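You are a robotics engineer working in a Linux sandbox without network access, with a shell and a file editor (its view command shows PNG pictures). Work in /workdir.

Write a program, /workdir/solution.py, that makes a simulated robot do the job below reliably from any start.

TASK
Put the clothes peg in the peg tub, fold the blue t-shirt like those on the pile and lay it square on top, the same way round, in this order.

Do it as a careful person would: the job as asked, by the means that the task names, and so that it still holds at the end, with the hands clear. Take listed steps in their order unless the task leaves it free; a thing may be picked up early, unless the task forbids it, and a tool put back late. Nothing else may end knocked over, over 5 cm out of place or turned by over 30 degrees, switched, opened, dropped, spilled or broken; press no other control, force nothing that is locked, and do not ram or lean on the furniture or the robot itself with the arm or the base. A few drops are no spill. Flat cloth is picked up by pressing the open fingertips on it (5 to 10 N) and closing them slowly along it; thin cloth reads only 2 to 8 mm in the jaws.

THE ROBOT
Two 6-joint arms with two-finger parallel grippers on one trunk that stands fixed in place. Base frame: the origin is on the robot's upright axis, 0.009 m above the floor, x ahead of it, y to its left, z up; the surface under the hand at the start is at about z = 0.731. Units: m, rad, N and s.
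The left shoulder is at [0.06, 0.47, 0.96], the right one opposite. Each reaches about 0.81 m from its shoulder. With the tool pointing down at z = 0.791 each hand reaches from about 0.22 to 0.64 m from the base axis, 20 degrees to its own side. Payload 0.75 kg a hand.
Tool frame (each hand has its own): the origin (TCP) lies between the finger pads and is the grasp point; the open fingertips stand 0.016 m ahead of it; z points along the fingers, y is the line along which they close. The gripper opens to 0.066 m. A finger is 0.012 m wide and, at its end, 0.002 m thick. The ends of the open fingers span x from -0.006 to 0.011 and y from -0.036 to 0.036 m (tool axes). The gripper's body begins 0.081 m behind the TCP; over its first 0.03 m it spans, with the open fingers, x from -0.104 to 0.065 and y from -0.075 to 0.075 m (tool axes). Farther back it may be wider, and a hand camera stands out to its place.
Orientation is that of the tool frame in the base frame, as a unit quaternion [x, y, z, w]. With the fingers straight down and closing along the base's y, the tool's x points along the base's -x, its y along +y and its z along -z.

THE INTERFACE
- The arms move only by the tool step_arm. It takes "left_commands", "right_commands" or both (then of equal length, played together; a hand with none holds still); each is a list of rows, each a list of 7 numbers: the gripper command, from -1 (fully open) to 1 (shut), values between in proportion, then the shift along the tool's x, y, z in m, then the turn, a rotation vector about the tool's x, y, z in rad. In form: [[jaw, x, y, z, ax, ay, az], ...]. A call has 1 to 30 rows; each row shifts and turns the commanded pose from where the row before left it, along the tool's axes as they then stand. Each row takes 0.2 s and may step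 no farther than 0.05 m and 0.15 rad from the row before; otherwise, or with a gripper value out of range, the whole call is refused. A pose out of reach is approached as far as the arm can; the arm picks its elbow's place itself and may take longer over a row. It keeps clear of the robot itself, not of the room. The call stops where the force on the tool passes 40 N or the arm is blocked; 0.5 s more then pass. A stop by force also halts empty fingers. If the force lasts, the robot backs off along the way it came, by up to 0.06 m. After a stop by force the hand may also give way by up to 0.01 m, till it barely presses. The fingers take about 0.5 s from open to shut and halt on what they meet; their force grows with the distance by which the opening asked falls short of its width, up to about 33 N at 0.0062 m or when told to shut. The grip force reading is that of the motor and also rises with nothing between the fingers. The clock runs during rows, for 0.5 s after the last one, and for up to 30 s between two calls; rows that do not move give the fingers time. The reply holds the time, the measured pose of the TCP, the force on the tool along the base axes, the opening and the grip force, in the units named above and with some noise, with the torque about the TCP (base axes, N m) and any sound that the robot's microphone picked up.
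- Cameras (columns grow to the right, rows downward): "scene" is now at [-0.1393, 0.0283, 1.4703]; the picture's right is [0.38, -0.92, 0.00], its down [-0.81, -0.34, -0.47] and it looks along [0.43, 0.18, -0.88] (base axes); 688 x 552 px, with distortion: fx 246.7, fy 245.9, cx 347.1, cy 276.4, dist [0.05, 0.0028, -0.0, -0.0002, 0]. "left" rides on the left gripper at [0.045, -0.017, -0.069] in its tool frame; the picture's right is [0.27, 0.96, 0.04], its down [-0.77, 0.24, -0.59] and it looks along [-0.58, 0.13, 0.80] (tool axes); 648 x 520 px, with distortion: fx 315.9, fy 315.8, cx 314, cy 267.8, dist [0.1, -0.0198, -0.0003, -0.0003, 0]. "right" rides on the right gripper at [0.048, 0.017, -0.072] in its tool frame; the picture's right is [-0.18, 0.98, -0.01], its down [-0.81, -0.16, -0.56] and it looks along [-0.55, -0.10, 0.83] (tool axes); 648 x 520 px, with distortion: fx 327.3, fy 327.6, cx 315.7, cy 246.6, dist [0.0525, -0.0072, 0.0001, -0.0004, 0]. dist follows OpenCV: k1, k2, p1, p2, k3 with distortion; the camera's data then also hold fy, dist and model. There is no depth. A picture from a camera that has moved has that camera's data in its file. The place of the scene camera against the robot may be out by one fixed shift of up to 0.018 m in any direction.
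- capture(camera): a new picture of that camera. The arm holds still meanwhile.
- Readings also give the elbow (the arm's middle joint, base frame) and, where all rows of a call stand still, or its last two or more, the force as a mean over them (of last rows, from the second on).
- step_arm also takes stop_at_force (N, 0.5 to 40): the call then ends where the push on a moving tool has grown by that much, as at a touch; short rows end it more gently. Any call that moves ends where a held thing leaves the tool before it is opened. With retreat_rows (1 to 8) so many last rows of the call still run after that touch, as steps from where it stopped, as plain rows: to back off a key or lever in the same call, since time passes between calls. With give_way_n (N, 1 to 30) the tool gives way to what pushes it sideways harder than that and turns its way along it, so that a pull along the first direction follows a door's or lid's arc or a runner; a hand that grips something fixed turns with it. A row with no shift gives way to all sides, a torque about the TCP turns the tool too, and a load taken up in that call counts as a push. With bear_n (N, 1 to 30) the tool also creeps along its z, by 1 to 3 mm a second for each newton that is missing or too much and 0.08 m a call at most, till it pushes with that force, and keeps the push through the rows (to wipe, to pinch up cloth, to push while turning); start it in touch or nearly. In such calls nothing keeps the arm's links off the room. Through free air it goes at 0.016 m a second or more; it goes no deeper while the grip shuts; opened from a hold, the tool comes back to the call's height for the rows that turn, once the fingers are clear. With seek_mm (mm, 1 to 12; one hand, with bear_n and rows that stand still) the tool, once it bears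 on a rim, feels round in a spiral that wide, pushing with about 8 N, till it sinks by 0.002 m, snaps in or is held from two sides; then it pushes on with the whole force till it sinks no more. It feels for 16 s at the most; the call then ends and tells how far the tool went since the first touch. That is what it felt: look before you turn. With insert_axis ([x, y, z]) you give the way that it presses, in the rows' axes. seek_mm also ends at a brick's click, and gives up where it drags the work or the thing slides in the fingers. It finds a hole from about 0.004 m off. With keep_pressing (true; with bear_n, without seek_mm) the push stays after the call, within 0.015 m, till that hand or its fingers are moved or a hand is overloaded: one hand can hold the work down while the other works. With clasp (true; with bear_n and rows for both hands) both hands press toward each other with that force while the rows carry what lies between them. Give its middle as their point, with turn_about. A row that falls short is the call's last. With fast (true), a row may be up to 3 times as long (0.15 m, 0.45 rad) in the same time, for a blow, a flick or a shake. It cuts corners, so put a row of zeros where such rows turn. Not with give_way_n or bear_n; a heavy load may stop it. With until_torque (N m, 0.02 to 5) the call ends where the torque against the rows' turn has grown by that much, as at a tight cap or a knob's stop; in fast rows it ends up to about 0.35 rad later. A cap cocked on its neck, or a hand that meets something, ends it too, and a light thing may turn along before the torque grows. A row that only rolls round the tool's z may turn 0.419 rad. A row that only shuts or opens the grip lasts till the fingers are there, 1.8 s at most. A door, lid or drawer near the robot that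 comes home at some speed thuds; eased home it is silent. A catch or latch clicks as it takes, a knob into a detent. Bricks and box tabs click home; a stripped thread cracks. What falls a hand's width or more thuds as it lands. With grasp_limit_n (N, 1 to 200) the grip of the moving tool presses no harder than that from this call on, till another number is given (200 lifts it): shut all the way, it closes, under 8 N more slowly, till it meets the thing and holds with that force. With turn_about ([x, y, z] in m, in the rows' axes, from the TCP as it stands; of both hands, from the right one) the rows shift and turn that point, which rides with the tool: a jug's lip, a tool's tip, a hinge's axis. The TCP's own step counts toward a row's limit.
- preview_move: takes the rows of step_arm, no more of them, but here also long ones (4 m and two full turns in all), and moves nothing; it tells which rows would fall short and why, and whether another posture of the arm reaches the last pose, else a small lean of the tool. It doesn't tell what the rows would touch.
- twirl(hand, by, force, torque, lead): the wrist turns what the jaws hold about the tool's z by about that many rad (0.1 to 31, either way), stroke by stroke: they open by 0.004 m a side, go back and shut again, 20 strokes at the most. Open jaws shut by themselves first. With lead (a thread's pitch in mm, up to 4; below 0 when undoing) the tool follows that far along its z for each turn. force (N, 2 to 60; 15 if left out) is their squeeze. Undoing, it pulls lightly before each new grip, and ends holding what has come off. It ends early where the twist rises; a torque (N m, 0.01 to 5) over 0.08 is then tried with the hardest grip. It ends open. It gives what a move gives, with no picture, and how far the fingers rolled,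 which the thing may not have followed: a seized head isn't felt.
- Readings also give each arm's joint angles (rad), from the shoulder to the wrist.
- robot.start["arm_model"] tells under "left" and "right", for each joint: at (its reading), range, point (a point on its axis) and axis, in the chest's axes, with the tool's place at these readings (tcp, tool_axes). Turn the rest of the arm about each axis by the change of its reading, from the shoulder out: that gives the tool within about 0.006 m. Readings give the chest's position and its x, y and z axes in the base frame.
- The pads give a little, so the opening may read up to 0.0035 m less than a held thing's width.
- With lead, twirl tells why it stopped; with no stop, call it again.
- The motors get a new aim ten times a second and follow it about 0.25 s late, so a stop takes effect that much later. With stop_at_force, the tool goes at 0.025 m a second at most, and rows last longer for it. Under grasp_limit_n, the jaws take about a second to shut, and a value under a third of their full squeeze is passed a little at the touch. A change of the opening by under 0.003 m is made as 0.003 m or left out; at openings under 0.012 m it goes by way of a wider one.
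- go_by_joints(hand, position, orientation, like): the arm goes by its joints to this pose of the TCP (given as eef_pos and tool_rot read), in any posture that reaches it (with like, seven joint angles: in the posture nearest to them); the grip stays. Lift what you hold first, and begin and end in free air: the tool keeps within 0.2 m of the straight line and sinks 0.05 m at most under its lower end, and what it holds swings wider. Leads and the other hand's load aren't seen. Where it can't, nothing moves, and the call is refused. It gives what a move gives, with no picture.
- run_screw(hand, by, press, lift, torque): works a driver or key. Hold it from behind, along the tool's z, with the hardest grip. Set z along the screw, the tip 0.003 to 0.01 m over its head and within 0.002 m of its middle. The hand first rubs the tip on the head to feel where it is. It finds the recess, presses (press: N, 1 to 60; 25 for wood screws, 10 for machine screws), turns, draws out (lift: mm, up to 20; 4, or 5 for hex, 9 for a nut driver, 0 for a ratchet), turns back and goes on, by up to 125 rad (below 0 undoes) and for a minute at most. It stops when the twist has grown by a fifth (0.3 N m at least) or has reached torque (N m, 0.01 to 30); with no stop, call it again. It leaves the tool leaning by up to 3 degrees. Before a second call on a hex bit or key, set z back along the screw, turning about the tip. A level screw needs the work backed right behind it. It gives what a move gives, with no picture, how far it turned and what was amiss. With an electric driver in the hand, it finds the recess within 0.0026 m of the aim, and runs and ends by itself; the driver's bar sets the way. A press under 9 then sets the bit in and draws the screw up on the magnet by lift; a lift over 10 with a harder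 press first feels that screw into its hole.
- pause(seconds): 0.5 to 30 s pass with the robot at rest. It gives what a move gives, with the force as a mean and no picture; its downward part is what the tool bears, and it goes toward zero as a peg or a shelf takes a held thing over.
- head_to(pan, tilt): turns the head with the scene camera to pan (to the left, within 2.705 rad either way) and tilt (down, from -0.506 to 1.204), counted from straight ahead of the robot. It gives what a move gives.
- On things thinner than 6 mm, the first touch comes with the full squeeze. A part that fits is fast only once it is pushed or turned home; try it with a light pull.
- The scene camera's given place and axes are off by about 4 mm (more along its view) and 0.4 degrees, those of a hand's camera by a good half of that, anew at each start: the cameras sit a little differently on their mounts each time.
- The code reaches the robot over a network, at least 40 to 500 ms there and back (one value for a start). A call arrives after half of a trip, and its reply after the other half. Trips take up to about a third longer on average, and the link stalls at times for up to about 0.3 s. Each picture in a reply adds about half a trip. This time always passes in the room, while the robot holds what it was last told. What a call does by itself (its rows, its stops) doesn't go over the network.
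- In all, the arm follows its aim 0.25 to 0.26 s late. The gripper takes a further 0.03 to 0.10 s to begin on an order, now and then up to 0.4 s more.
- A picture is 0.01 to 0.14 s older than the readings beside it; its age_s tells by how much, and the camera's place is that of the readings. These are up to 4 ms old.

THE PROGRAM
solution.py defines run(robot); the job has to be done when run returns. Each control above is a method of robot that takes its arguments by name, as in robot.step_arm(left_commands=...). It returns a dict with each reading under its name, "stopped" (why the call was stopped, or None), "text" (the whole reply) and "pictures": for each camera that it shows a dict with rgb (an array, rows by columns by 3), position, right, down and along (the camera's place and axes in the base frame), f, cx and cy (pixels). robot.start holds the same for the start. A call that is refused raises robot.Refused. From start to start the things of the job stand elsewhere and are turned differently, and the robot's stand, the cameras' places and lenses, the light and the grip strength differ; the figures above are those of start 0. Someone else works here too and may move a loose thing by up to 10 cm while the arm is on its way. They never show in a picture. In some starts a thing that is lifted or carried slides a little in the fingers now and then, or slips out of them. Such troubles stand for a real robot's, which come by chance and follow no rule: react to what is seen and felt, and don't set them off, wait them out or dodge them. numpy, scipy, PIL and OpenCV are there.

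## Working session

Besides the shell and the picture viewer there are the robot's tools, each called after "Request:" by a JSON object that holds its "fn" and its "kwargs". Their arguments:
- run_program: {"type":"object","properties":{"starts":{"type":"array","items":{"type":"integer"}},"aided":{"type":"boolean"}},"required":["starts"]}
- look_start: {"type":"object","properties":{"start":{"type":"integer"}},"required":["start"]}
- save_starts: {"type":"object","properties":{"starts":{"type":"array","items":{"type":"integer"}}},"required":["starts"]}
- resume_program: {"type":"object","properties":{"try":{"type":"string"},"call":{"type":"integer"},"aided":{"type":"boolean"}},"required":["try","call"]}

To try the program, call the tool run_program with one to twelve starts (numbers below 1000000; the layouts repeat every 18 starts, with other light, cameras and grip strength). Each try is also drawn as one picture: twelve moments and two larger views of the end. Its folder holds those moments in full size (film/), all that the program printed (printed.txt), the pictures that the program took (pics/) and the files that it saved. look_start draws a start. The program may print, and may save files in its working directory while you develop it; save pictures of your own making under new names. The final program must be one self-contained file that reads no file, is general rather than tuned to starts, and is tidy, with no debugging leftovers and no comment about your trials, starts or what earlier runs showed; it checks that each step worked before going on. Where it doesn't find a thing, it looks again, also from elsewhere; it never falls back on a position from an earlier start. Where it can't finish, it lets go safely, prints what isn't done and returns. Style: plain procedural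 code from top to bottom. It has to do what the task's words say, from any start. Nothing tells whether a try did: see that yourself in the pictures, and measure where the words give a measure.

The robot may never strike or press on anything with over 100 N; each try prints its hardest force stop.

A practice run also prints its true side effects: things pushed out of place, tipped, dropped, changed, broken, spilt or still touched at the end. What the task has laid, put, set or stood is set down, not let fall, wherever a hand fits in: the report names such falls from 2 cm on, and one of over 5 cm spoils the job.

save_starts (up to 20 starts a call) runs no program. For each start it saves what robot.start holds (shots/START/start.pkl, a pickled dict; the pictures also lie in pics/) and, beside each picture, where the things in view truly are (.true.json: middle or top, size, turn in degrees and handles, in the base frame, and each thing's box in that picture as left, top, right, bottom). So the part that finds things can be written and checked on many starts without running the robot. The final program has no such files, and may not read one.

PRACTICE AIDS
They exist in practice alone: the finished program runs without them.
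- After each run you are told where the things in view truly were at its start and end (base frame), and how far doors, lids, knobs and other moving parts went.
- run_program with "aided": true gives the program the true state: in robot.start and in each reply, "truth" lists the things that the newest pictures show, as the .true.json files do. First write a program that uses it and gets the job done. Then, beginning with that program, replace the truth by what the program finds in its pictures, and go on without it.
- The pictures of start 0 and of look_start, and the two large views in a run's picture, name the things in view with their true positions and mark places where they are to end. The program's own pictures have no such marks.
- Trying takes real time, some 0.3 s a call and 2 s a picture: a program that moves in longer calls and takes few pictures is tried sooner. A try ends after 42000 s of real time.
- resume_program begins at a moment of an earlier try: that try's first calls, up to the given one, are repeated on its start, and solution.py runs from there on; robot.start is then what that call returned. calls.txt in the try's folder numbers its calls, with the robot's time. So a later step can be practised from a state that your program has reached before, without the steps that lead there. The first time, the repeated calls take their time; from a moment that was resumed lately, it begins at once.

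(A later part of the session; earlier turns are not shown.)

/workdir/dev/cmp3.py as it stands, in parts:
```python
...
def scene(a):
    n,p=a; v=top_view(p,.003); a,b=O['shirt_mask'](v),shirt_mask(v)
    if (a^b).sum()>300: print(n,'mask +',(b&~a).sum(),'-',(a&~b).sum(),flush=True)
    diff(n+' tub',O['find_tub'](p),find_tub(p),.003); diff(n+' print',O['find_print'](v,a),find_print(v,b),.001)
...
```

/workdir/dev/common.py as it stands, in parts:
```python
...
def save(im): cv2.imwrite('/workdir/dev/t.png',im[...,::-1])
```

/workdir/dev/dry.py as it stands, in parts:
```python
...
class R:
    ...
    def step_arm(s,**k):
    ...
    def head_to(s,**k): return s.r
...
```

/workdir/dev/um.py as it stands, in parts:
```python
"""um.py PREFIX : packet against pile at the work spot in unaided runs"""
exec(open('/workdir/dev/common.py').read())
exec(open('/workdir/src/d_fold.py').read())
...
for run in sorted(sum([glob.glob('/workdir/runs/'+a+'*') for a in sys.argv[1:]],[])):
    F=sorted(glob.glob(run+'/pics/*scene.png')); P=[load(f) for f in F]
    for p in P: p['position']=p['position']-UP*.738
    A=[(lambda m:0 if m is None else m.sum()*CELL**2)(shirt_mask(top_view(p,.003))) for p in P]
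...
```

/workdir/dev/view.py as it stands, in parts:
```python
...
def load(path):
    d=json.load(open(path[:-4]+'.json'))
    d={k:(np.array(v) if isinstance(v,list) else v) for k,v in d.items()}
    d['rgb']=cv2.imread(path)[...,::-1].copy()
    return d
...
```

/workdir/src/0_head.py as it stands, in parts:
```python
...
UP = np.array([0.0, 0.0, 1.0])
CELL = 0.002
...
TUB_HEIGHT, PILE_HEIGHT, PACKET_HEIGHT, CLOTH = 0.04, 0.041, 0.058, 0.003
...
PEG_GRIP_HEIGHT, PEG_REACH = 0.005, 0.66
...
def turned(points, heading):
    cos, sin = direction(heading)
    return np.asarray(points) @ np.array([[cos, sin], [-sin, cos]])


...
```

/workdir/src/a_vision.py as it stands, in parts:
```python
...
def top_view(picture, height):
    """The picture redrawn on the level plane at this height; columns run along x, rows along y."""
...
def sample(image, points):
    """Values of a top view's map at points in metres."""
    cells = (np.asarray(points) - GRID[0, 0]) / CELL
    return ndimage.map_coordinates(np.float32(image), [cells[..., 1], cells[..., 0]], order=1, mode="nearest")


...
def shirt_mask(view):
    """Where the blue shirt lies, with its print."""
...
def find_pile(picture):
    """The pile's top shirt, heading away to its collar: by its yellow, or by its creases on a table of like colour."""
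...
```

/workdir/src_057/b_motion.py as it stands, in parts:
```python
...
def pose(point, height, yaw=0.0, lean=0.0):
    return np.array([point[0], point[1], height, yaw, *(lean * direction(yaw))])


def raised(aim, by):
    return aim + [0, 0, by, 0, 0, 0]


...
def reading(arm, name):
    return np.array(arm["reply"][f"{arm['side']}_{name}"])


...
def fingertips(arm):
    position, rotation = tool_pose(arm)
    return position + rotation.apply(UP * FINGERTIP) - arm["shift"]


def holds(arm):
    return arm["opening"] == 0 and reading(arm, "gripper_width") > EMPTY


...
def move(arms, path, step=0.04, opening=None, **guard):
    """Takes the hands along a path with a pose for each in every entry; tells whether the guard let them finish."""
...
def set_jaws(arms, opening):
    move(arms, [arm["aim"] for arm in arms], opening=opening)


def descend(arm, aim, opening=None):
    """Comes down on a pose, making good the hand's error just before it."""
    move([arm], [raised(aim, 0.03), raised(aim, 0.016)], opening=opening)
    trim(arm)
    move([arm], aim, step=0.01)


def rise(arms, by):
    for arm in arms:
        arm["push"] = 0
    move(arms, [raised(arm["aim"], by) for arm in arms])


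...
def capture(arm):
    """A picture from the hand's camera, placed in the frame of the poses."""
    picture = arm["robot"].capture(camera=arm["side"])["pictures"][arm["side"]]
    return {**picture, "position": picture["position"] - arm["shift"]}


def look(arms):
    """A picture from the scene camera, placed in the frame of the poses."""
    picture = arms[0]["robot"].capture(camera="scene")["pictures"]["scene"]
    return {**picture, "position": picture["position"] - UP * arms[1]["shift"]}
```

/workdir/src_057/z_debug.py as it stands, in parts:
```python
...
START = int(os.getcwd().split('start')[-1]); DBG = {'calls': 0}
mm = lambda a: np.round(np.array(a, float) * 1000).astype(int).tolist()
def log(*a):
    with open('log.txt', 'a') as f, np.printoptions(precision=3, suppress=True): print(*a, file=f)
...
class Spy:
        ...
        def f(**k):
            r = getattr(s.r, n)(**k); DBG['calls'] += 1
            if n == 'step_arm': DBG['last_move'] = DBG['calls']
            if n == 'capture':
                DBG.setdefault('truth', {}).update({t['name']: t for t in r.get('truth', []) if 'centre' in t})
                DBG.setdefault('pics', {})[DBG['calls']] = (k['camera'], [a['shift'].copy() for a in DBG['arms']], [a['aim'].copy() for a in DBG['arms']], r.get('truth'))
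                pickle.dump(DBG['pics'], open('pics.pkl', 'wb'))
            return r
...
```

View /workdir/dev/t.png

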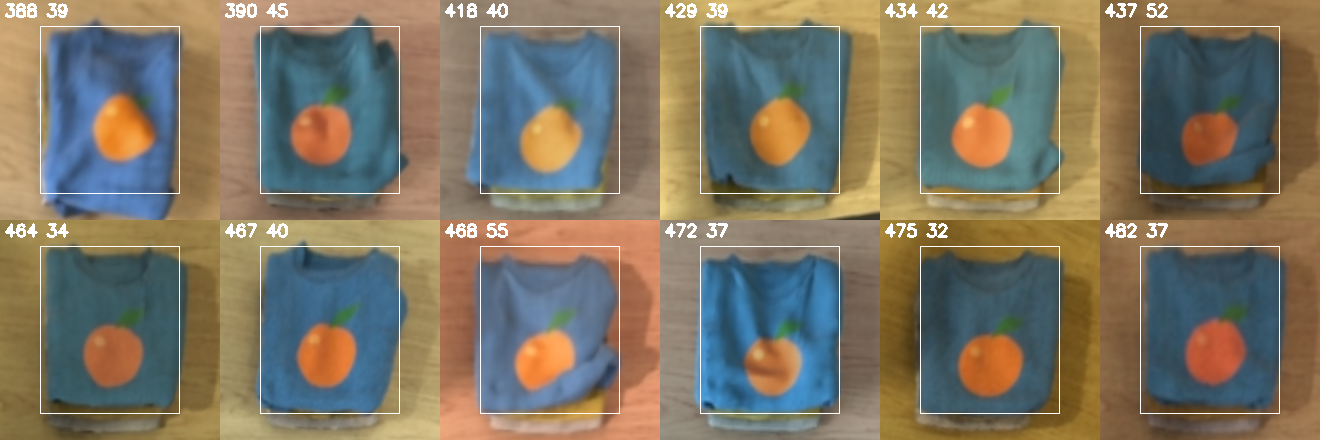

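```bash
cd /workdir && grep -E "shirt|halved|close|raise|short|!|TRUE|mark" runs/063_start388/log.txt | cut -c1-220; ls runs/063_start388/pics | grep png | tr '\n' ' '; cat dev/view.py | head -20; ls dev
```

```text
mark peg 65 t 82.3 wall 321
shirt [0.233 0.051] 177.63 0.92 0.39 (0.205, array([0.4  , 0.076])) [array([-0.001, -0.01 ,  0.743]), array([0.005, 0.002, 0.742])]
 80 close  t 99 l [450, 179, 0] e [-1, -3, -3] ln1 Fz 8.4 mx0.06 w 3.2
 80 close  t 99 r [438, -97, 0] e [-2, 1, -2] ln2 Fz 5.9 mx-0.05 w 2.6
 81 raise  t100 l [448, 181, 19] e [-3, -1, -7] ln1 Fz -1.4 mx0.04 w 3.2
 81 raise  t100 r [435, -100, 15] e [-4, -2, -9] ln2 Fz -1.3 mx0.05 w 2.6
mark half 127 t 117.9 wall 876
    ! looking again for smoothly lying t-shirt
halved [0.437 0.292] 81.5 1.02 0.46 ({'match': 0.9529366493225098, 'middle': array([ 0.412, -0.068]), 'heading': 18, 'scale': (1, 0.96)},) [array([-0.001, -0.01 ,  0.743]), array([0.005, 0.002, 0.742])]
147 close  t214 l [339, 256, 0] e [2, -3, 0] ln5 Fz 9.8 mx-0.03 w 5.3
147 close  t214 r [310, 101, 5] e [-3, 1, -2] ln21 Fz 9.5 mx-0.06 w 6.0
148 raise  t215 l [338, 255, 23] e [1, -3, 0] ln5 Fz -1.7 mx0.02 w 4.8
148 raise  t215 r [309, 100, 20] e [-4, -1, -9] ln21 Fz 0.1 mx-0.04 w 5.3
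shortfall 0
TRUE loose [[-154, -76], [120, -92], [106, 85], [-127, 77]] neck [114, -36] own [[-77, -44], [-38, 15], [21, 23], [43, -37]] top 45
TRUE laid [[-157, -78], [119, -93], [106, 83], [-128, 77]] neck [113, -39] own [[-80, -46], [-39, 15], [20, 22], [42, -38]] top 39
mark laid 171 t 236.7 wall 1784
TRUE end [[118, -94], [106, 82], [-129, 77], [-157, -79]] neck [112, -39] own [[-80, -47], [-40, 14], [20, 22], [41, -38]] top 39
FAILED the folded t-shirt does not lie square on the pile
000_left.png 000_right.png 000_scene.png 003_scene.png 005_right.png 017_scene.png 019_left.png 025_scene.png 027_left.png 031_scene.png 032_scene.png 033_scene.png 036_right.png 038_right.png 052_scene.png 053_scene.png 056_left.png 065_scene.png 073_left.png 077_scene.png 078_scene.png 079_scene.png 104_scene.png 105_scene.png 110_right.png 114_scene.png 125_right.png 128_scene.png 147_right.png 151_scene.png 152_scene.png 155_scene.png 183_scene.png 188_scene.png 199_scene.png 200_scene.png 201_scene.png 215_left.png 218_scene.png 235_left.png 238_scene.png 261_left.png 264_scene.png 273_right.png 277_scene.png 285_right.png 289_scene.png 290_scene.png 295_scene.png 297_scene.png """usage: view.py RUNDIR [names...]  -> dev/t.png ; scene pics are drawn top-down (x up, y left), hand pics as they are"""
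import sys, json, glob, os, numpy as np, cv2
sys.path.insert(0,'/workdir/dev')
from ov import ortho, project
def load(path):
    d=json.load(open(path[:-4]+'.json'))
    d={k:(np.array(v) if isinstance(v,list) else v) for k,v in d.items()}
    d['rgb']=cv2.imread(path)[...,::-1].copy()
    return d
def tile(path,W,raw=False,z=float(os.environ.get("Z",0.738)),box=(0.15,0.75,-0.52,0.43)):
    p=load(path); H=int(W*(box[1]-box[0])/(box[3]-box[2]))
    if 'scene' in path and not raw:
        res=(box[3]-box[2])/W
        im=ortho(p,z,box[0],box[1],box[2],box[3],res)
        im=cv2.resize(im,(W,H))
        for x in np.arange(0.2,0.8,0.1):
            for y in np.arange(-0.6,0.61,0.1):
                cv2.circle(im,(int(round((box[3]-y)/res)),int(round((box[1]-x)/res))),2 if abs(y)<1e-6 else 1,(255,255,255) if abs(x-0.4)>1e-6 else (255,0,0),-1)
    elif 'scene' in path:
        uv=project(p,np.array([[0.42,-0.03,0.82]]))[0]
b.py
bl.py
cmp.py
cmp2.py
cmp3.py
common.py
cu.py
dry.py
fe.py
fit.py
fl.py
g.sh
gap.py
h.py
hd.py
hv.py
kin.py
lay.py
lg.sh
lib0.py
lib1.py
lib2.py
lib3.py
m.py
mk.py
mkhard.py
mkres.py
mkscenes.py
ov.py
ov0.png
ov1.png
p.py
pl.py
planB.py
planC.py
planD.py
planH.py
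planN.py
planQ.py
planU.py
r.py
re.txt
sag.py
seq.py
sq2.py
st.py
stiff.py
sub.py
t.png
t1.png
tc.py
tp.py
tv.py
u.py
um.py
v.py
view.py
vn.py
w.py
x_cal.py
x_hang.py
x_re.py
x_rel.py
xl.py
```

View /workdir/runs/063_start388/film.png

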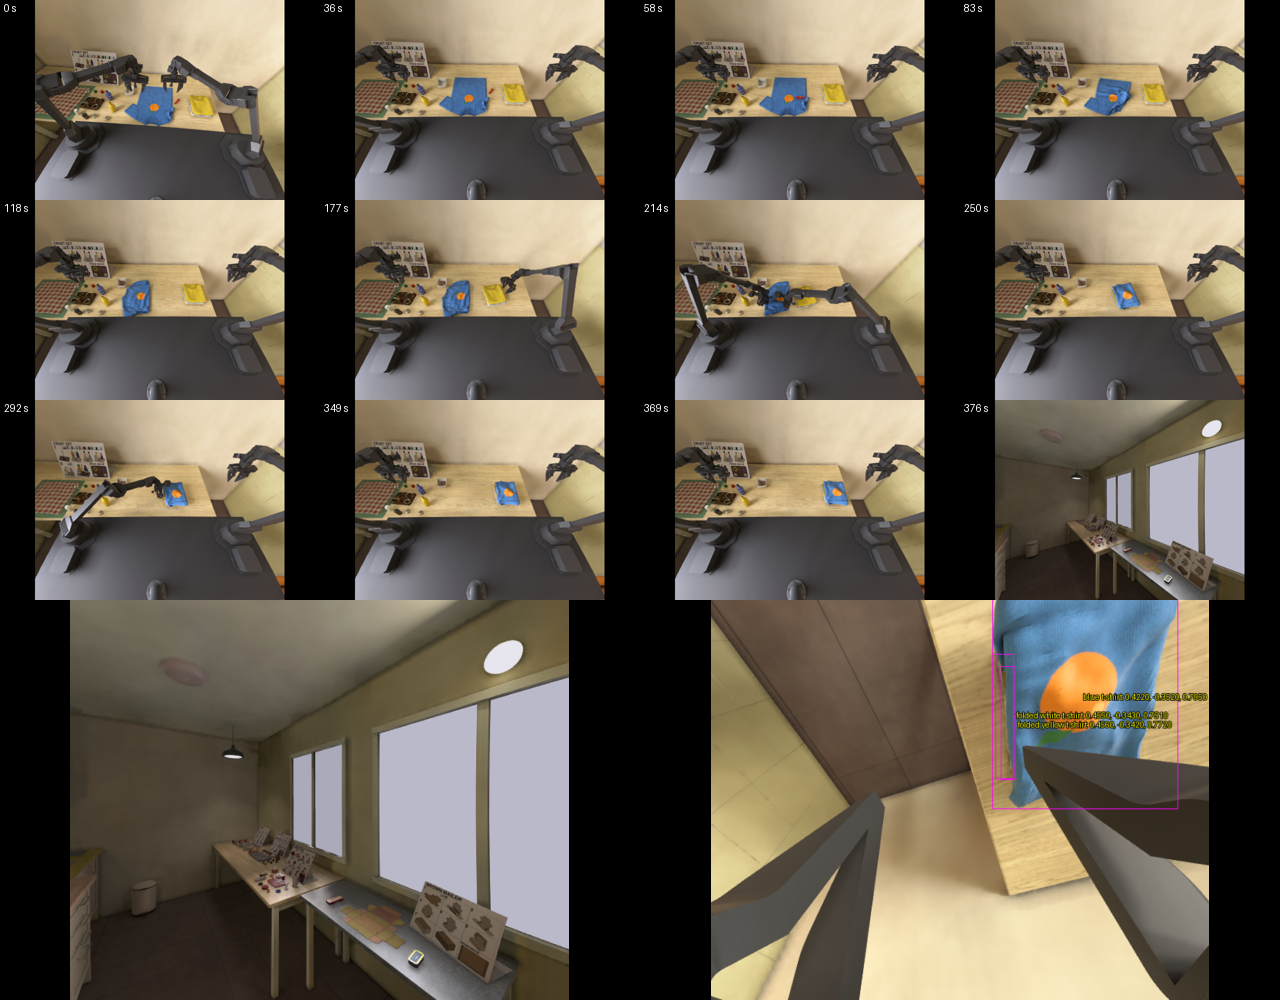

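```bash
cd /workdir && sed -n 1,32p runs/063_start388/log.txt | cut -c1-200; W=440 C=3 python3 dev/view.py runs/063_start388 33 52 56 65 73 77
```

```text
variant None
 12 press  t 15 r [395, 74, 4] e [-2, 2, 2] ln14 Fz 9.8 mx-0.00 w 66.0 6/-0.6 4/-0.5 9/-1.0 6/0.5 9/0.0
cal right 0.7416 [0.396 0.072] [0.401 0.074]
 19 press  t 25 l [393, 73, 5] e [-3, 2, -3] ln10 Fz 6.2 mx-0.03 w 66.0 6/-0.5 6/0.1
cal left 0.7433 [0.396 0.071] [0.395 0.061]
inside None [4, 6]
peg right [  0.472  -0.134   0.045 -36.501   0.     -0.   ] {'middle': array([ 0.478, -0.147]), 'heading': np.float64(-34.38304463012145)}
peg right [  0.478  -0.147   0.045 -34.383   0.     -0.   ] {'middle': array([ 0.477, -0.147]), 'heading': np.float64(-34.972308463057715)}
 37 peg    t 45 r [478, -147, 5] e [1, 0, 0] ln0 Fz 0.0 mx0.01 w 16.3
peg left [  0.398  -0.035   0.045 -87.035   0.465  -8.988] {'middle': array([ 0.399, -0.033]), 'heading': np.float64(-84.85927751159181)}
 52 peg    t 66 l [400, -33, 9] e [1, 1, 1] ln8 Fz 1.5 mx-0.05 w 16.3
tub [ 0.568  0.344  0.154 12.     0.     0.   ] [0.564 0.338] [0.004 0.006]
 58 rim    t 74 l [568, 344, 33] e [0, 0, 0] ln0 Fz 1.4 mx-0.02 w 16.3 0.8
 59 in tub t 76 l [569, 343, 11] e [1, -1, 2] ln0 Fz 3.4 mx0.02 w 16.3
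inside [5, 5] [0, 0]
mark peg 65 t 82.3 wall 321
shirt [0.233 0.051] 177.63 0.92 0.39 (0.205, array([0.4  , 0.076])) [array([-0.001, -0.01 ,  0.743]), array([0.005, 0.002, 0.742])]
 73 press  t 92 l [447, 179, 0] e [-4, -3, -4] ln1 Fz 9.2 mx0.00 w 44.9 5/-0.7 7/-0.2
 79 press  t 97 r [439, -99, 0] e [-1, -1, -2] ln2 Fz 10.4 mx-0.06 w 45.1 5/-0.1 8/-0.6 5/-0.6 4/0.4 6/0.2 9/-0.0
 80 close  t 99 l [450, 179, 0] e [-1, -3, -3] ln1 Fz 8.4 mx0.06 w 3.2
 80 close  t 99 r [438, -97, 0] e [-2, 1, -2] ln2 Fz 5.9 mx-0.05 w 2.6
 81 raise  t100 l [448, 181, 19] e [-3, -1, -7] ln1 Fz -1.4 mx0.04 w 3.2
 81 raise  t100 r [435, -100, 15] e [-4, -2, -9] ln2 Fz -1.3 mx0.05 w 2.6
 83 carry  t108 l [543, 301, 286] e [1, 0, -4] ln0 Fz 1.0 mx0.02 w 3.2
 83 carry  t108 r [255, 297, 288] e [-3, -4, -2] ln83 Fz -0.1 mx0.03 w 2.4
 84 carry  t112 l [546, 76, 23] e [4, 0, 3] ln10 Fz 0.5 mx-0.04 w 3.2
 84 carry  t112 r [257, 78, 21] e [-1, 2, 1] ln0 Fz 0.2 mx-0.02 w 2.4
PILE seen [442, -336] 2 true [450, -346] 1.0 white [-2, 4] -3.0
 92 push   t131 r [465, -345, 13] e [7, -4, 4] ln17 Fz 3.4 mx-0.01 w 66.0 floor 1 turn 6
PILE seen [444, -240] 6 true [451, -249] 5.0 white [-1, 1] 0.0
101 press  t145 r [469, -374, 0] e [-3, 0, 0] ln17 Fz 7.3 mx0.10 w 65.5 7/-0.3
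104 push   t153 r [478, -252, 13] e [11, -4, 6] ln17 Fz 4.5 mx0.10 w 66.0 floor -2 turn 7
```

View /workdir/dev/t.png

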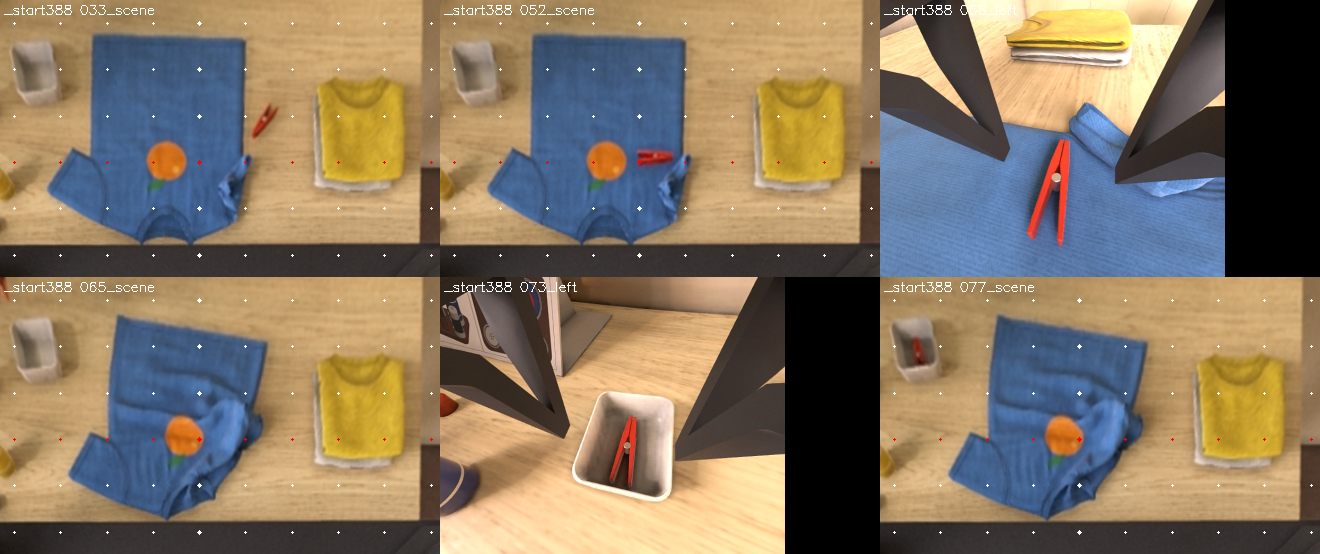

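```bash
cd /workdir && sed -n 36,58p runs/063_start388/calls.txt | cut -c1-120; cat > solution.py <<'EOF'
def run(robot):
    robot.capture(camera='left'); robot.capture(camera='scene')
    robot.step_arm(left_commands=[[1,0,0,-0.035,0,0,0]]*2)
    robot.capture(camera='left'); robot.capture(camera='scene')
    robot.head_to(pan=2.5, tilt=0); robot.capture(camera='scene')
EOF
```

```text
36 43.8 s step_arm
37 45.0 s step_arm
38 46.0 s step_arm
39 50.2 s step_arm
40 51.4 s step_arm
41 52.3 s step_arm
42 53.3 s step_arm
43 54.3 s step_arm
44 57.7 s step_arm
45 57.8 s capture
46 57.9 s capture
47 61.6 s step_arm
48 62.6 s step_arm
49 62.7 s capture
50 63.8 s step_arm
51 64.7 s step_arm
52 65.9 s step_arm
53 67.1 s step_arm
54 68.0 s step_arm
55 71.4 s step_arm
56 71.5 s capture
57 73.4 s step_arm
58 74.5 s step_arm
```

Request:
{"fn": "resume_program", "kwargs": {"try": "063_start388", "call": 53}}

```text
start 388: the program ran to its end; ended at 71 s after 7 calls; force stops 0; side effects: clothes peg is still touched; picture: runs/064_start388/film.png
truly, at the start (base frame, m): clothes peg middle [0.481, -0.145, 0.749], turned -36.0 degrees; peg tub top [0.57, 0.334, 0.745], turned -81.0 degrees; blue t-shirt middle [0.435, 0.069, 0.744], its own corners (two of the hem, then the upper outer ends) [[0.66, -0.109, 0.743], [0.671, 0.224, 0.743], [0.327, 0.32, 0.743], [0.313, -0.063, 0.762]], the middle of its top edge [0.233, 0.069, 0.743], 100% lying open; oil bottle middle [0.34, 0.419, 0.797], turned -100.0 degrees; folded yellow t-shirt middle [0.45, -0.346, 0.772], turned -89.0 degrees; folded white t-shirt middle [0.448, -0.342, 0.751], turned -92.0 degrees; shaker cap middle [0.254, 0.444, 0.751], turned -135.0 degrees; peg tub middle [0.57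, 0.334, 0.761], turned -81.0 degrees; vinegar bottle middle [0.465, 0.495, 0.797], turned -93.0 degrees
truly, at the end (base frame, m): clothes peg middle [0.393, -0.03, 0.883], turned 91.0 degrees; blue t-shirt middle [0.431, 0.047, 0.749], its own corners (two of the hem, then the upper outer ends) [[0.599, -0.149, 0.743], [0.662, 0.175, 0.752], [0.317, 0.29, 0.744], [0.433, -0.114, 0.742]], the middle of its top edge [0.242, 0.036, 0.743], 85% lying open; folded yellow t-shirt middle [0.45, -0.346, 0.772], turned -89.0 degrees; folded white t-shirt middle [0.448, -0.342, 0.751], turned -92.0 degrees
```

```bash
cd /workdir; ls runs/064_start388/pics | grep png | tr '\n' ' '; python3 - <<'EOF'
import cv2,glob,numpy as np
F=sorted(glob.glob('/workdir/runs/064_start388/pics/*.png'))
L=[f for f in F if 'left' in f][-2:]; S=[f for f in F if 'scene' in f][-3:-1]
a=[cv2.resize(cv2.imread(f),(560,450)) for f in L]; b=[cv2.resize(cv2.imread(f)[150:350,220:470],(560,450),interpolation=cv2.INTER_CUBIC) for f in S]
cv2.imwrite('/workdir/dev/t.png',np.vstack([np.hstack(a),np.hstack(b)])); print(L,S)
EOF
```

```text
065_left.png 066_scene.png 068_left.png 069_scene.png 071_scene.png ['/workdir/runs/064_start388/pics/065_left.png', '/workdir/runs/064_start388/pics/068_left.png'] ['/workdir/runs/064_start388/pics/066_scene.png', '/workdir/runs/064_start388/pics/069_scene.png']
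```

View /workdir/dev/t.png

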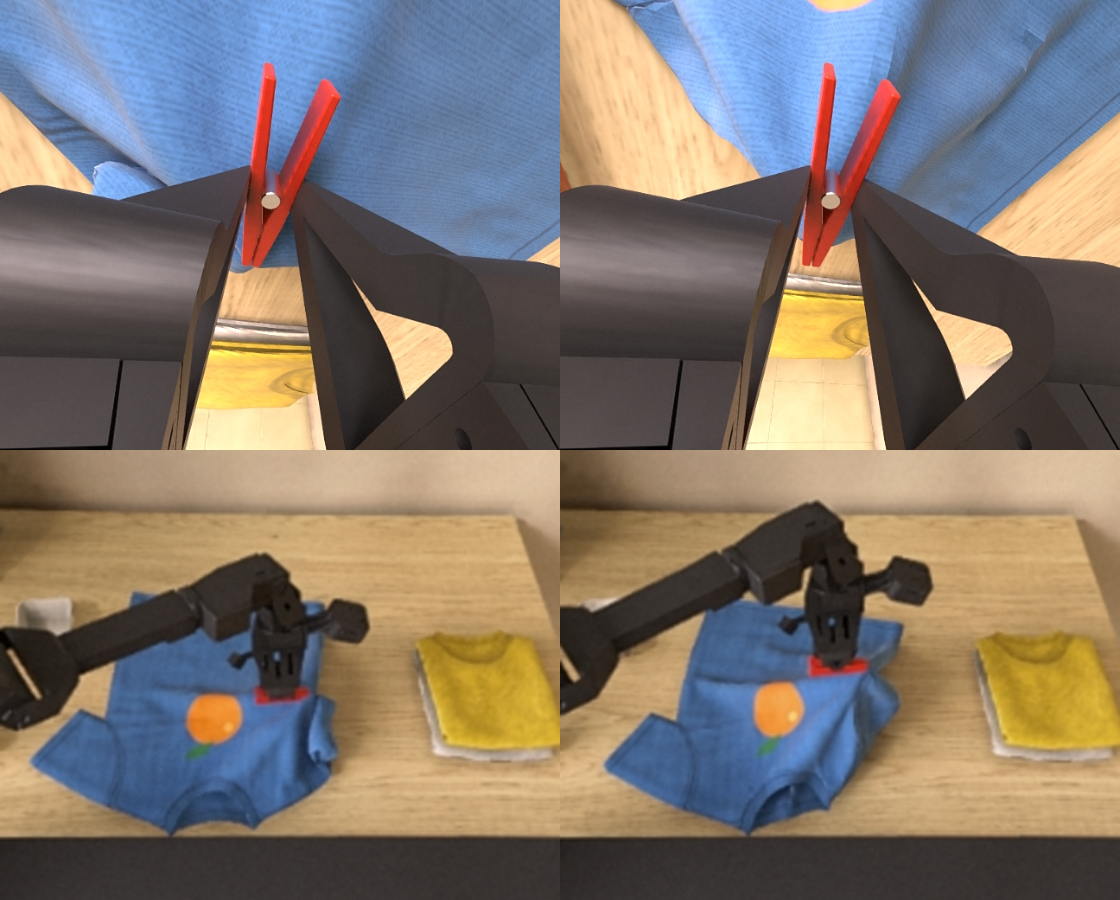

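```bash
cd /workdir
echo "handovers so far: $(grep -l 'peg right' runs/*/log.txt | wc -l) of $(grep -l 'peg left' runs/*/log.txt | wc -l)"
cat > dev/x_snag.py <<'EOF'
def hand_over_peg(arm, view):
    rng=np.random.default_rng(START); lean0=np.linalg.norm(arm['aim'][4:])
    for k in range(18):
        spot=np.array([.47+.05*rng.random(),-.02+.04*rng.random()]); dz=DZ; tilt=rng.uniform(-6,6)
        aim=pose(spot,CLOTH+PEG_GRIP_HEIGHT,50,8)
        low=raised(pose(spot,CLOTH+PEG_GRIP_HEIGHT,50,8+tilt),dz)
        move([arm],raised(low,.05)); descend(arm,low); f=reading(arm,'ft_force')[2]
        set_jaws([arm],.04); descend(arm,aim); set_jaws([arm],0); rise([arm],.045); look(DBG['arms']); capture(arm)
        T=DBG['truth']; top=T['blue t-shirt']['top_z']-arm['shift'][2]
        log('SNAG',k,mm(dz),round(tilt),'F',f,'w',mm(reading(arm,'gripper_width')),'top',mm(top),'peg',mm(T['clothes peg']['centre']-fingertips(arm)-arm['shift']))
        if top>.03 or not holds(arm): break
    raise SystemExit
VARIANTS={434:{'DZ':-.006},390:{'DZ':-.006},475:{'DZ':-.003},474:{'DZ':.004}}
EOF
python3 dev/b.py dev/x_snag.py; tail -2 solution.py
```

```text
handovers so far: 200 of 200
UNDEFINED ['DZ']
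def run(robot): pass
```

```bash
cd /workdir && echo "DZ=0" >> dev/x_snag.py; python3 dev/b.py dev/x_snag.py; tail -2 solution.py
```

```text
VARIANTS={434:{'DZ':-.006},390:{'DZ':-.006},475:{'DZ':-.003},474:{'DZ':.004}}
DZ=0
```

Request:
{"fn": "run_program", "kwargs": {"starts": [434,390,475,474], "aided": true}}

```text
start 434: the program ran to its end; ended at 84 s after 60 calls; force stops 0; side effects: clothes peg is still touched; child tee is still touched; picture: runs/065_start434/film.png
truly, at the start (base frame, m): clothes peg middle [0.546, -0.133, 0.743], turned 3.0 degrees; peg tub top [0.541, 0.366, 0.739], turned -102.0 degrees; blue t-shirt middle [0.438, 0.065, 0.737], its own corners (two of the hem, then the upper outer ends) [[0.673, -0.096, 0.737], [0.666, 0.236, 0.737], [0.318, 0.315, 0.738], [0.328, -0.189, 0.738]], the middle of its top edge [0.235, 0.061, 0.737], 100% lying open; oil bottle middle [0.385, 0.476, 0.79], turned -104.0 degrees; folded yellow t-shirt middle [0.37, -0.349, 0.766], turned -97.0 degrees; peg tub middle [0.541, 0.366, 0.754], turned -102.0 degrees; vinegar bottle middle [0.465, 0.481, 0.79], turned -73.0 degrees; folded white t-shirt middle [0.368, -0.352, 0.745], turned -100.0 degrees; shaker cap middle [0.246, 0.43, 0.745], turned -131.0 degrees; red cap middle [0.538, 0.557, 0.746], turned -97.0 degrees
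truly, at the end (base frame, m): clothes peg middle [0.507, 0.003, 0.793], turned 57.0 degrees; peg tub top [0.541, 0.366, 0.739], turned -102.0 degrees; blue t-shirt middle [0.439, 0.068, 0.74], its own corners (two of the hem, then the upper outer ends) [[0.653, -0.096, 0.751], [0.668, 0.229, 0.743], [0.319, 0.315, 0.739], [0.353, -0.18, 0.738]], the middle of its top edge [0.239, 0.06, 0.737], 100% lying open; vinegar bottle middle [0.465, 0.481, 0.79], turned -73.0 degrees; red cap middle [0.538, 0.557, 0.746], turned -97.0 degrees; peg tub middle [0.541, 0.366, 0.754], turned -102.0 degrees

start 390: the program ran to its end; ended at 191 s after 175 calls; force stops 0; side effects: none; picture: runs/065_start390/film.png
truly, at the start (base frame, m): clothes peg middle [0.462, -0.138, 0.746], turned 12.0 degrees; peg tub top [0.472, 0.372, 0.742], turned -57.0 degrees; blue t-shirt middle [0.41, 0.064, 0.74], its own corners (two of the hem, then the upper outer ends) [[0.65, -0.091, 0.74], [0.634, 0.242, 0.74], [0.284, 0.311, 0.741], [0.308, -0.193, 0.741]], the middle of its top edge [0.208, 0.055, 0.74], 100% lying open; peg tub middle [0.472, 0.372, 0.759], turned -57.0 degrees; oil bottle middle [0.323, 0.46, 0.788], turned -103.0 degrees; vinegar bottle middle [0.427, 0.47, 0.788], turned -69.0 degrees; folded yellow t-shirt middle [0.421, -0.323, 0.769], turned -84.0 degrees; folded white t-shirt middle [0.421, -0.318, 0.748], turned -87.0 degrees
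truly, at the end (base frame, m): clothes peg middle [0.555, 0.03, 0.75], turned 53.0 degrees; peg tub top [0.472, 0.372, 0.742], turned -57.0 degrees; blue t-shirt middle [0.411, 0.058, 0.74], its own corners (two of the hem, then the upper outer ends) [[0.638, -0.107, 0.74], [0.641, 0.222, 0.742], [0.293, 0.309, 0.742], [0.307, -0.194, 0.741]], the middle of its top edge [0.21, 0.055, 0.74], 100% lying open; vinegar bottle middle [0.427, 0.47, 0.788], turned -69.0 degrees; cruet stand middle [0.321, 0.615, 0.805], turned -97.0 degrees; red cap middle [0.464, 0.592, 0.748], turned -126.0 degrees; peg tub middle [0.472, 0.372, 0.759], turned -57.0 degrees; green cap middle [0.468, 0.702, 0.748], turned -85.0 degrees; cruet leaflet middle [0.69, 0.718, 0.863], turned -87.0 degrees

start 475: the program ran to its end; ended at 273 s after 225 calls; force stops 0; side effects: clothes peg is still touched; picture: runs/065_start475/film.png
truly, at the start (base frame, m): clothes peg middle [0.531, -0.106, 0.747], turned -3.0 degrees; peg tub top [0.492, 0.349, 0.743], turned -72.0 degrees; blue t-shirt middle [0.413, 0.095, 0.741], its own corners (two of the hem, then the upper outer ends) [[0.656, -0.054, 0.74], [0.632, 0.278, 0.741], [0.28, 0.339, 0.742], [0.317, -0.165, 0.742]], the middle of its top edge [0.211, 0.081, 0.74], 100% lying open; peg tub middle [0.492, 0.349, 0.758], turned -72.0 degrees; oil bottle middle [0.293, 0.474, 0.795], turned -75.0 degrees; vinegar bottle middle [0.393, 0.504, 0.795], turned -79.0 degrees; shaker cap middle [0.236, 0.525, 0.749], turned -75.0 degrees; folded yellow t-shirt middle [0.49, -0.296, 0.77], turned -76.0 degrees; red cap middle [0.494, 0.567, 0.75], turned -41.0 degrees; folded white t-shirt middle [0.489,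 -0.287, 0.749], turned -79.0 degrees
truly, at the end (base frame, m): clothes peg middle [0.516, 0.003, 0.79], turned 51.0 degrees; peg tub top [0.492, 0.349, 0.743], turned -72.0 degrees; blue t-shirt middle [0.417, 0.089, 0.741], its own corners (two of the hem, then the upper outer ends) [[0.649, -0.066, 0.74], [0.637, 0.266, 0.741], [0.285, 0.332, 0.741], [0.326, -0.166, 0.74]], the middle of its top edge [0.218, 0.075, 0.74], 100% lying open; vinegar bottle middle [0.393, 0.504, 0.795], turned -79.0 degrees; red cap middle [0.494, 0.567, 0.75], turned -41.0 degrees; peg tub middle [0.492, 0.349, 0.758], turned -72.0 degrees; cruet leaflet middle [0.676, 0.756, 0.877], turned -86.0 degrees

start 474: the program ran to its end; ended at 170 s after 135 calls; force stops 0; side effects: clothes peg is still touched; picture: runs/065_start474/film.png
truly, at the start (base frame, m): clothes peg middle [0.554, -0.206, 0.743], turned 8.0 degrees; peg tub top [0.588, 0.268, 0.738], turned -111.0 degrees; blue t-shirt middle [0.446, 0.021, 0.736], its own corners (two of the hem, then the upper outer ends) [[0.664, -0.163, 0.736], [0.689, 0.169, 0.736], [0.35, 0.281, 0.737], [0.312, -0.222, 0.737]], the middle of its top edge [0.243, 0.036, 0.736], 100% lying open; folded yellow t-shirt middle [0.366, -0.365, 0.765], turned -94.0 degrees; oil bottle middle [0.403, 0.398, 0.788], turned -90.0 degrees; folded white t-shirt middle [0.365, -0.362, 0.744], turned -97.0 degrees; shaker cap middle [0.282, 0.401, 0.744], turned -75.0 degrees; vinegar bottle middle [0.507, 0.378, 0.788], turned -96.0 degrees; peg tub middle [0.588, 0.268, 0.754], turned -111.0 degrees
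truly, at the end (base frame, m): clothes peg middle [0.513, 0.004, 0.78], turned 47.0 degrees; peg tub top [0.588, 0.268, 0.738], turned -111.0 degrees; blue t-shirt middle [0.446, 0.02, 0.738], its own corners (two of the hem, then the upper outer ends) [[0.663, -0.154, 0.747], [0.687, 0.159, 0.747], [0.353, 0.278, 0.738], [0.314, -0.221, 0.738]], the middle of its top edge [0.245, 0.036, 0.736], 100% lying open; peg tub middle [0.588, 0.268, 0.754], turned -111.0 degrees; vinegar bottle middle [0.507, 0.378, 0.788], turned -96.0 degrees
```

```bash
cd /workdir && for r in runs/065*; do echo == $r; grep -E "SNAG|!|CRASH" $r/log.txt | cut -c6-70; done; python3 - <<'EOF'
import cv2,glob,numpy as np
ims=[]
for s in (434,474):
    F=sorted(glob.glob(f'/workdir/runs/065_start{s}/pics/*.png'))
    ims.append(np.hstack([cv2.resize(cv2.imread([f for f in F if 'right' in f][-1]),(500,400)),cv2.resize(cv2.imread([f for f in F if 'scene' in f][-2])[150:350,220:470],(500,400),interpolation=cv2.INTER_CUBIC)]))
cv2.imwrite('/workdir/dev/t.png',np.vstack(ims))
EOF
```

```text
== runs/065_start390
0 -6 3 F 3.5 w 16 top 11 peg [-2, 2, 4]
1 -6 2 F 2.2 w 15 top 11 peg [1, 6, 9]
2 -6 5 F 5.0 w 15 top 11 peg [3, 9, 8]
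3 -6 -3 F 5.5 w 16 top 10 peg [-1, 4, -1]
4 -6 2 F 5.8 w 15 top 11 peg [2, 6, 2]
5 -6 1 F 5.6 w 15 top 11 peg [2, 6, 3]
6 -6 2 F 4.4 w 15 top 11 peg [3, 11, 8]
7 -6 4 F 2.0 w 14 top 11 peg [5, 13, 3]
8 -6 -5 F 4.8 w 12 top 11 peg [9, 19, -1]
9 -6 -4 F 5.5 w 10 top 11 peg [18, 25, 7]
10 -6 1 F 5.5 w 8 top 11 peg [19, 31, 7]
11 -6 1 F 2.4 w 7 top 11 peg [20, 33, 6]
 164 stopped in row 1 (right hand): the held thing left the tool;
      t180 r [518, -2, 20] e [0, 0, 10] ln19 Fz 1.5 mx-0.01 w 0.0
12 -6 -2 F -0.5 w 0 top 11 peg [26, 38, -34]
== runs/065_start434
0 -6 -5 F 3.2 w 16 top 6 peg [7, 6, -4]
 51 right hand short: row 1 (row 1: the arm is stretched; short b
      t 74 r [512, -24, 13] e [18, -4, 11] ln10 Fz -0.7 mx-0.04 w
1 -6 -4 F 6.9 w 14 top 55 peg [13, 15, 5]
== runs/065_start474
0 4 3 F 4.4 w 16 top 7 peg [0, 4, 0]
1 4 1 F 2.6 w 16 top 7 peg [-2, 1, 3]
2 4 1 F 1.1 w 16 top 7 peg [-2, 2, 2]
3 4 1 F 3.5 w 16 top 6 peg [0, 3, 3]
4 4 -6 F 0.3 w 15 top 6 peg [3, 6, 6]
5 4 -3 F 0.5 w 16 top 6 peg [1, 5, 2]
6 4 0 F 0.9 w 15 top 6 peg [3, 6, 4]
7 4 3 F 0.2 w 16 top 6 peg [2, 6, 4]
8 4 4 F 2.9 w 16 top 37 peg [0, 4, -1]
== runs/065_start475
0 -3 -5 F 4.3 w 15 top 9 peg [-4, 0, 2]
1 -3 -2 F 4.3 w 14 top 9 peg [3, 6, 4]
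2 -3 -5 F 3.3 w 14 top 9 peg [2, 7, 6]
3 -3 -3 F 4.1 w 14 top 9 peg [5, 10, 3]
4 -3 -1 F 3.7 w 14 top 9 peg [0, 4, 3]
5 -3 4 F 4.8 w 15 top 9 peg [-1, 4, 10]
6 -3 4 F 1.6 w 15 top 9 peg [-4, 0, 7]
7 -3 1 F 5.0 w 15 top 9 peg [-4, -1, 6]
8 -3 5 F 2.3 w 16 top 9 peg [-9, -6, -1]
9 -3 6 F 3.3 w 17 top 9 peg [-12, -11, 7]
10 -3 -4 F 4.7 w 17 top 9 peg [-16, -14, 0]
11 -3 -1 F 10.1 w 18 top 9 peg [-17, -19, 7]
12 -3 0 F 0.9 w 17 top 9 peg [-16, -17, 4]
13 -3 3 F 3.7 w 17 top 9 peg [-16, -16, 3]
14 -3 6 F 3.2 w 17 top 9 peg [-13, -12, 6]
15 -3 -5 F 2.4 w 17 top 9 peg [-12, -10, 4]
16 -3 2 F 3.6 w 16 top 9 peg [-9, -7, 8]
17 -3 4 F 0.6 w 16 top 9 peg [-8, -5, 2]
```

View /workdir/dev/t.png

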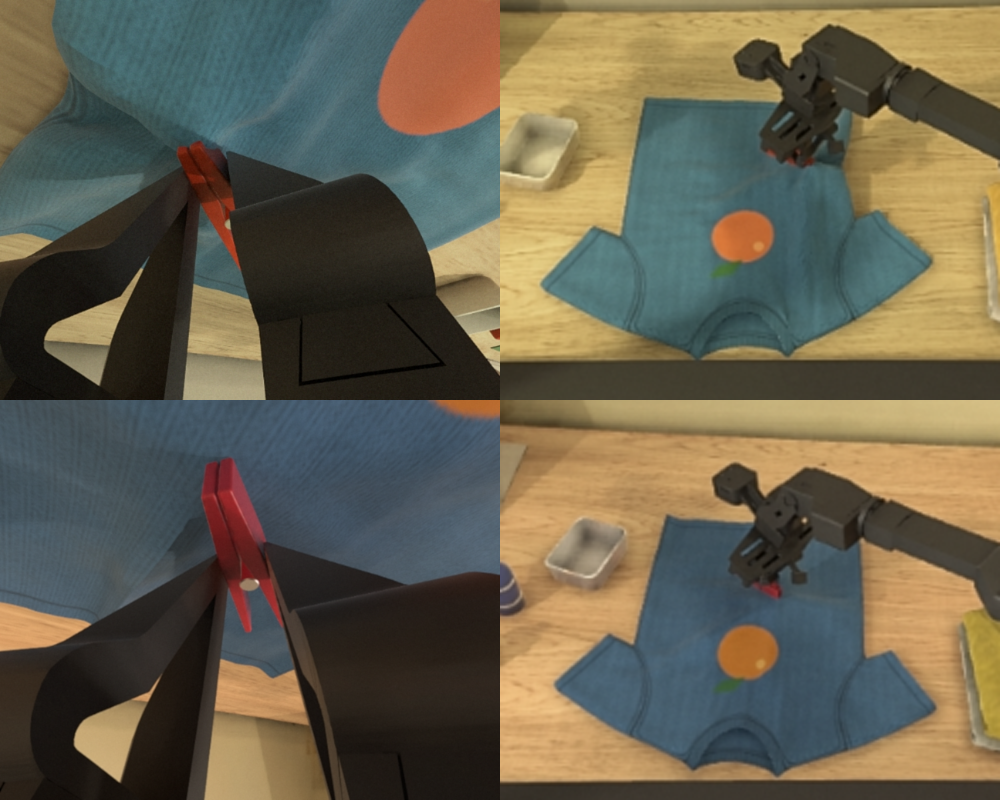

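```bash
cd /workdir; cat dev/common.py; cat > dev/held.py <<'EOF'
"""held.py PREFIX : scene picture while the laid packet is still held"""
exec(open('/workdir/dev/common.py').read())
S=int(os.environ.get('S',220)); ims=[]
for run in sorted(sum([glob.glob('/workdir/runs/'+a+'*') for a in sys.argv[1:]],[])):
    F=sorted(glob.glob(run+'/pics/*scene.png')); P=[load(f) for f in F[:-1]]
    for p in P: p['position']=p['position']-UP*.738
    A=[(lambda m:0 if m is None else m.sum()*CELL**2)(shirt_mask(top_view(p,.003))) for p in P]
    k=max(i for i,a in enumerate(A) if a>.064); pile=find_pile(P[k]); v=top_view(P[k+1],.058)
    R=.17; g=np.linspace(R,-R,S); pts=pile['middle']+turned(np.stack(np.meshgrid(g,g,indexing='ij'),-1),pile['heading'])
    im=np.uint8(np.clip(np.dstack([sample(v[...,c],pts) for c in range(3)]),0,255)); f=lambda x:int((R-x)/2/R*S)
    cv2.rectangle(im,(f(.0945),f(.1145)),(f(-.0945),f(-.1145)),(255,255,255),1); cv2.putText(im,run.split('start')[-1],(4,16),0,.55,(255,255,255),2); ims.append(im)
C=int(os.environ.get('C',6)); ims+=[0*ims[0]]*(-len(ims)%C); save(np.vstack([np.hstack(ims[i:i+C]) for i in range(0,len(ims),C)]))
EOF
python3 dev/held.py 063; cp dev/t.png dev/t1.png; S=110 C=12 python3 dev/um.py 039 042 057 >/dev/null; python3 -c "
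import cv2,numpy as np
cv2.imwrite('/workdir/dev/t.png',np.vstack([cv2.imread('/workdir/dev/t1.png'),cv2.imread('/workdir/dev/t.png')]))"
```

```text
import sys,glob,pickle,json,os
sys.path.insert(0,'/workdir/dev')
from view import load
exec(open('/workdir/src/0_head.py').read()+open('/workdir/src/a_vision.py').read())
def pics(run):
    """[(camera, picture in work frame, aims, truth)] of a debug run"""
    P=pickle.load(open(run+'/pics.pkl','rb')); F=[f for f in sorted(glob.glob(run+'/pics/*.png')) if '/000_' not in f][-len(P):]; out=[]
    for (k,(cam,sh,aims,tr)),f in zip(P.items(),F):
        assert cam in f
        p=load(f); p['position']=p['position']-(UP*sh[1] if cam=='scene' else sh[cam=='right']); p['file']=f
        out.append((cam,p,aims,{t['name']:t for t in tr or [] if 'centre' in t}))
    return out
def crop(a,c,h,size=200):
    j,i=np.int32((np.array(c[:2])-GRID[0,0])/CELL); a=np.pad(a,[(150,150)]*2+[(0,0)]*(a.ndim-2))[150+i-h:150+i+h,150+j-h:150+j+h]
    a=np.uint8(np.clip(a if a.ndim==3 else np.dstack([a]*3),0,255)); return cv2.resize(a.transpose(1,0,2)[::-1,::-1],(size,size),interpolation=cv2.INTER_CUBIC)
def save(im): cv2.imwrite('/workdir/dev/t.png',im[...,::-1])
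```

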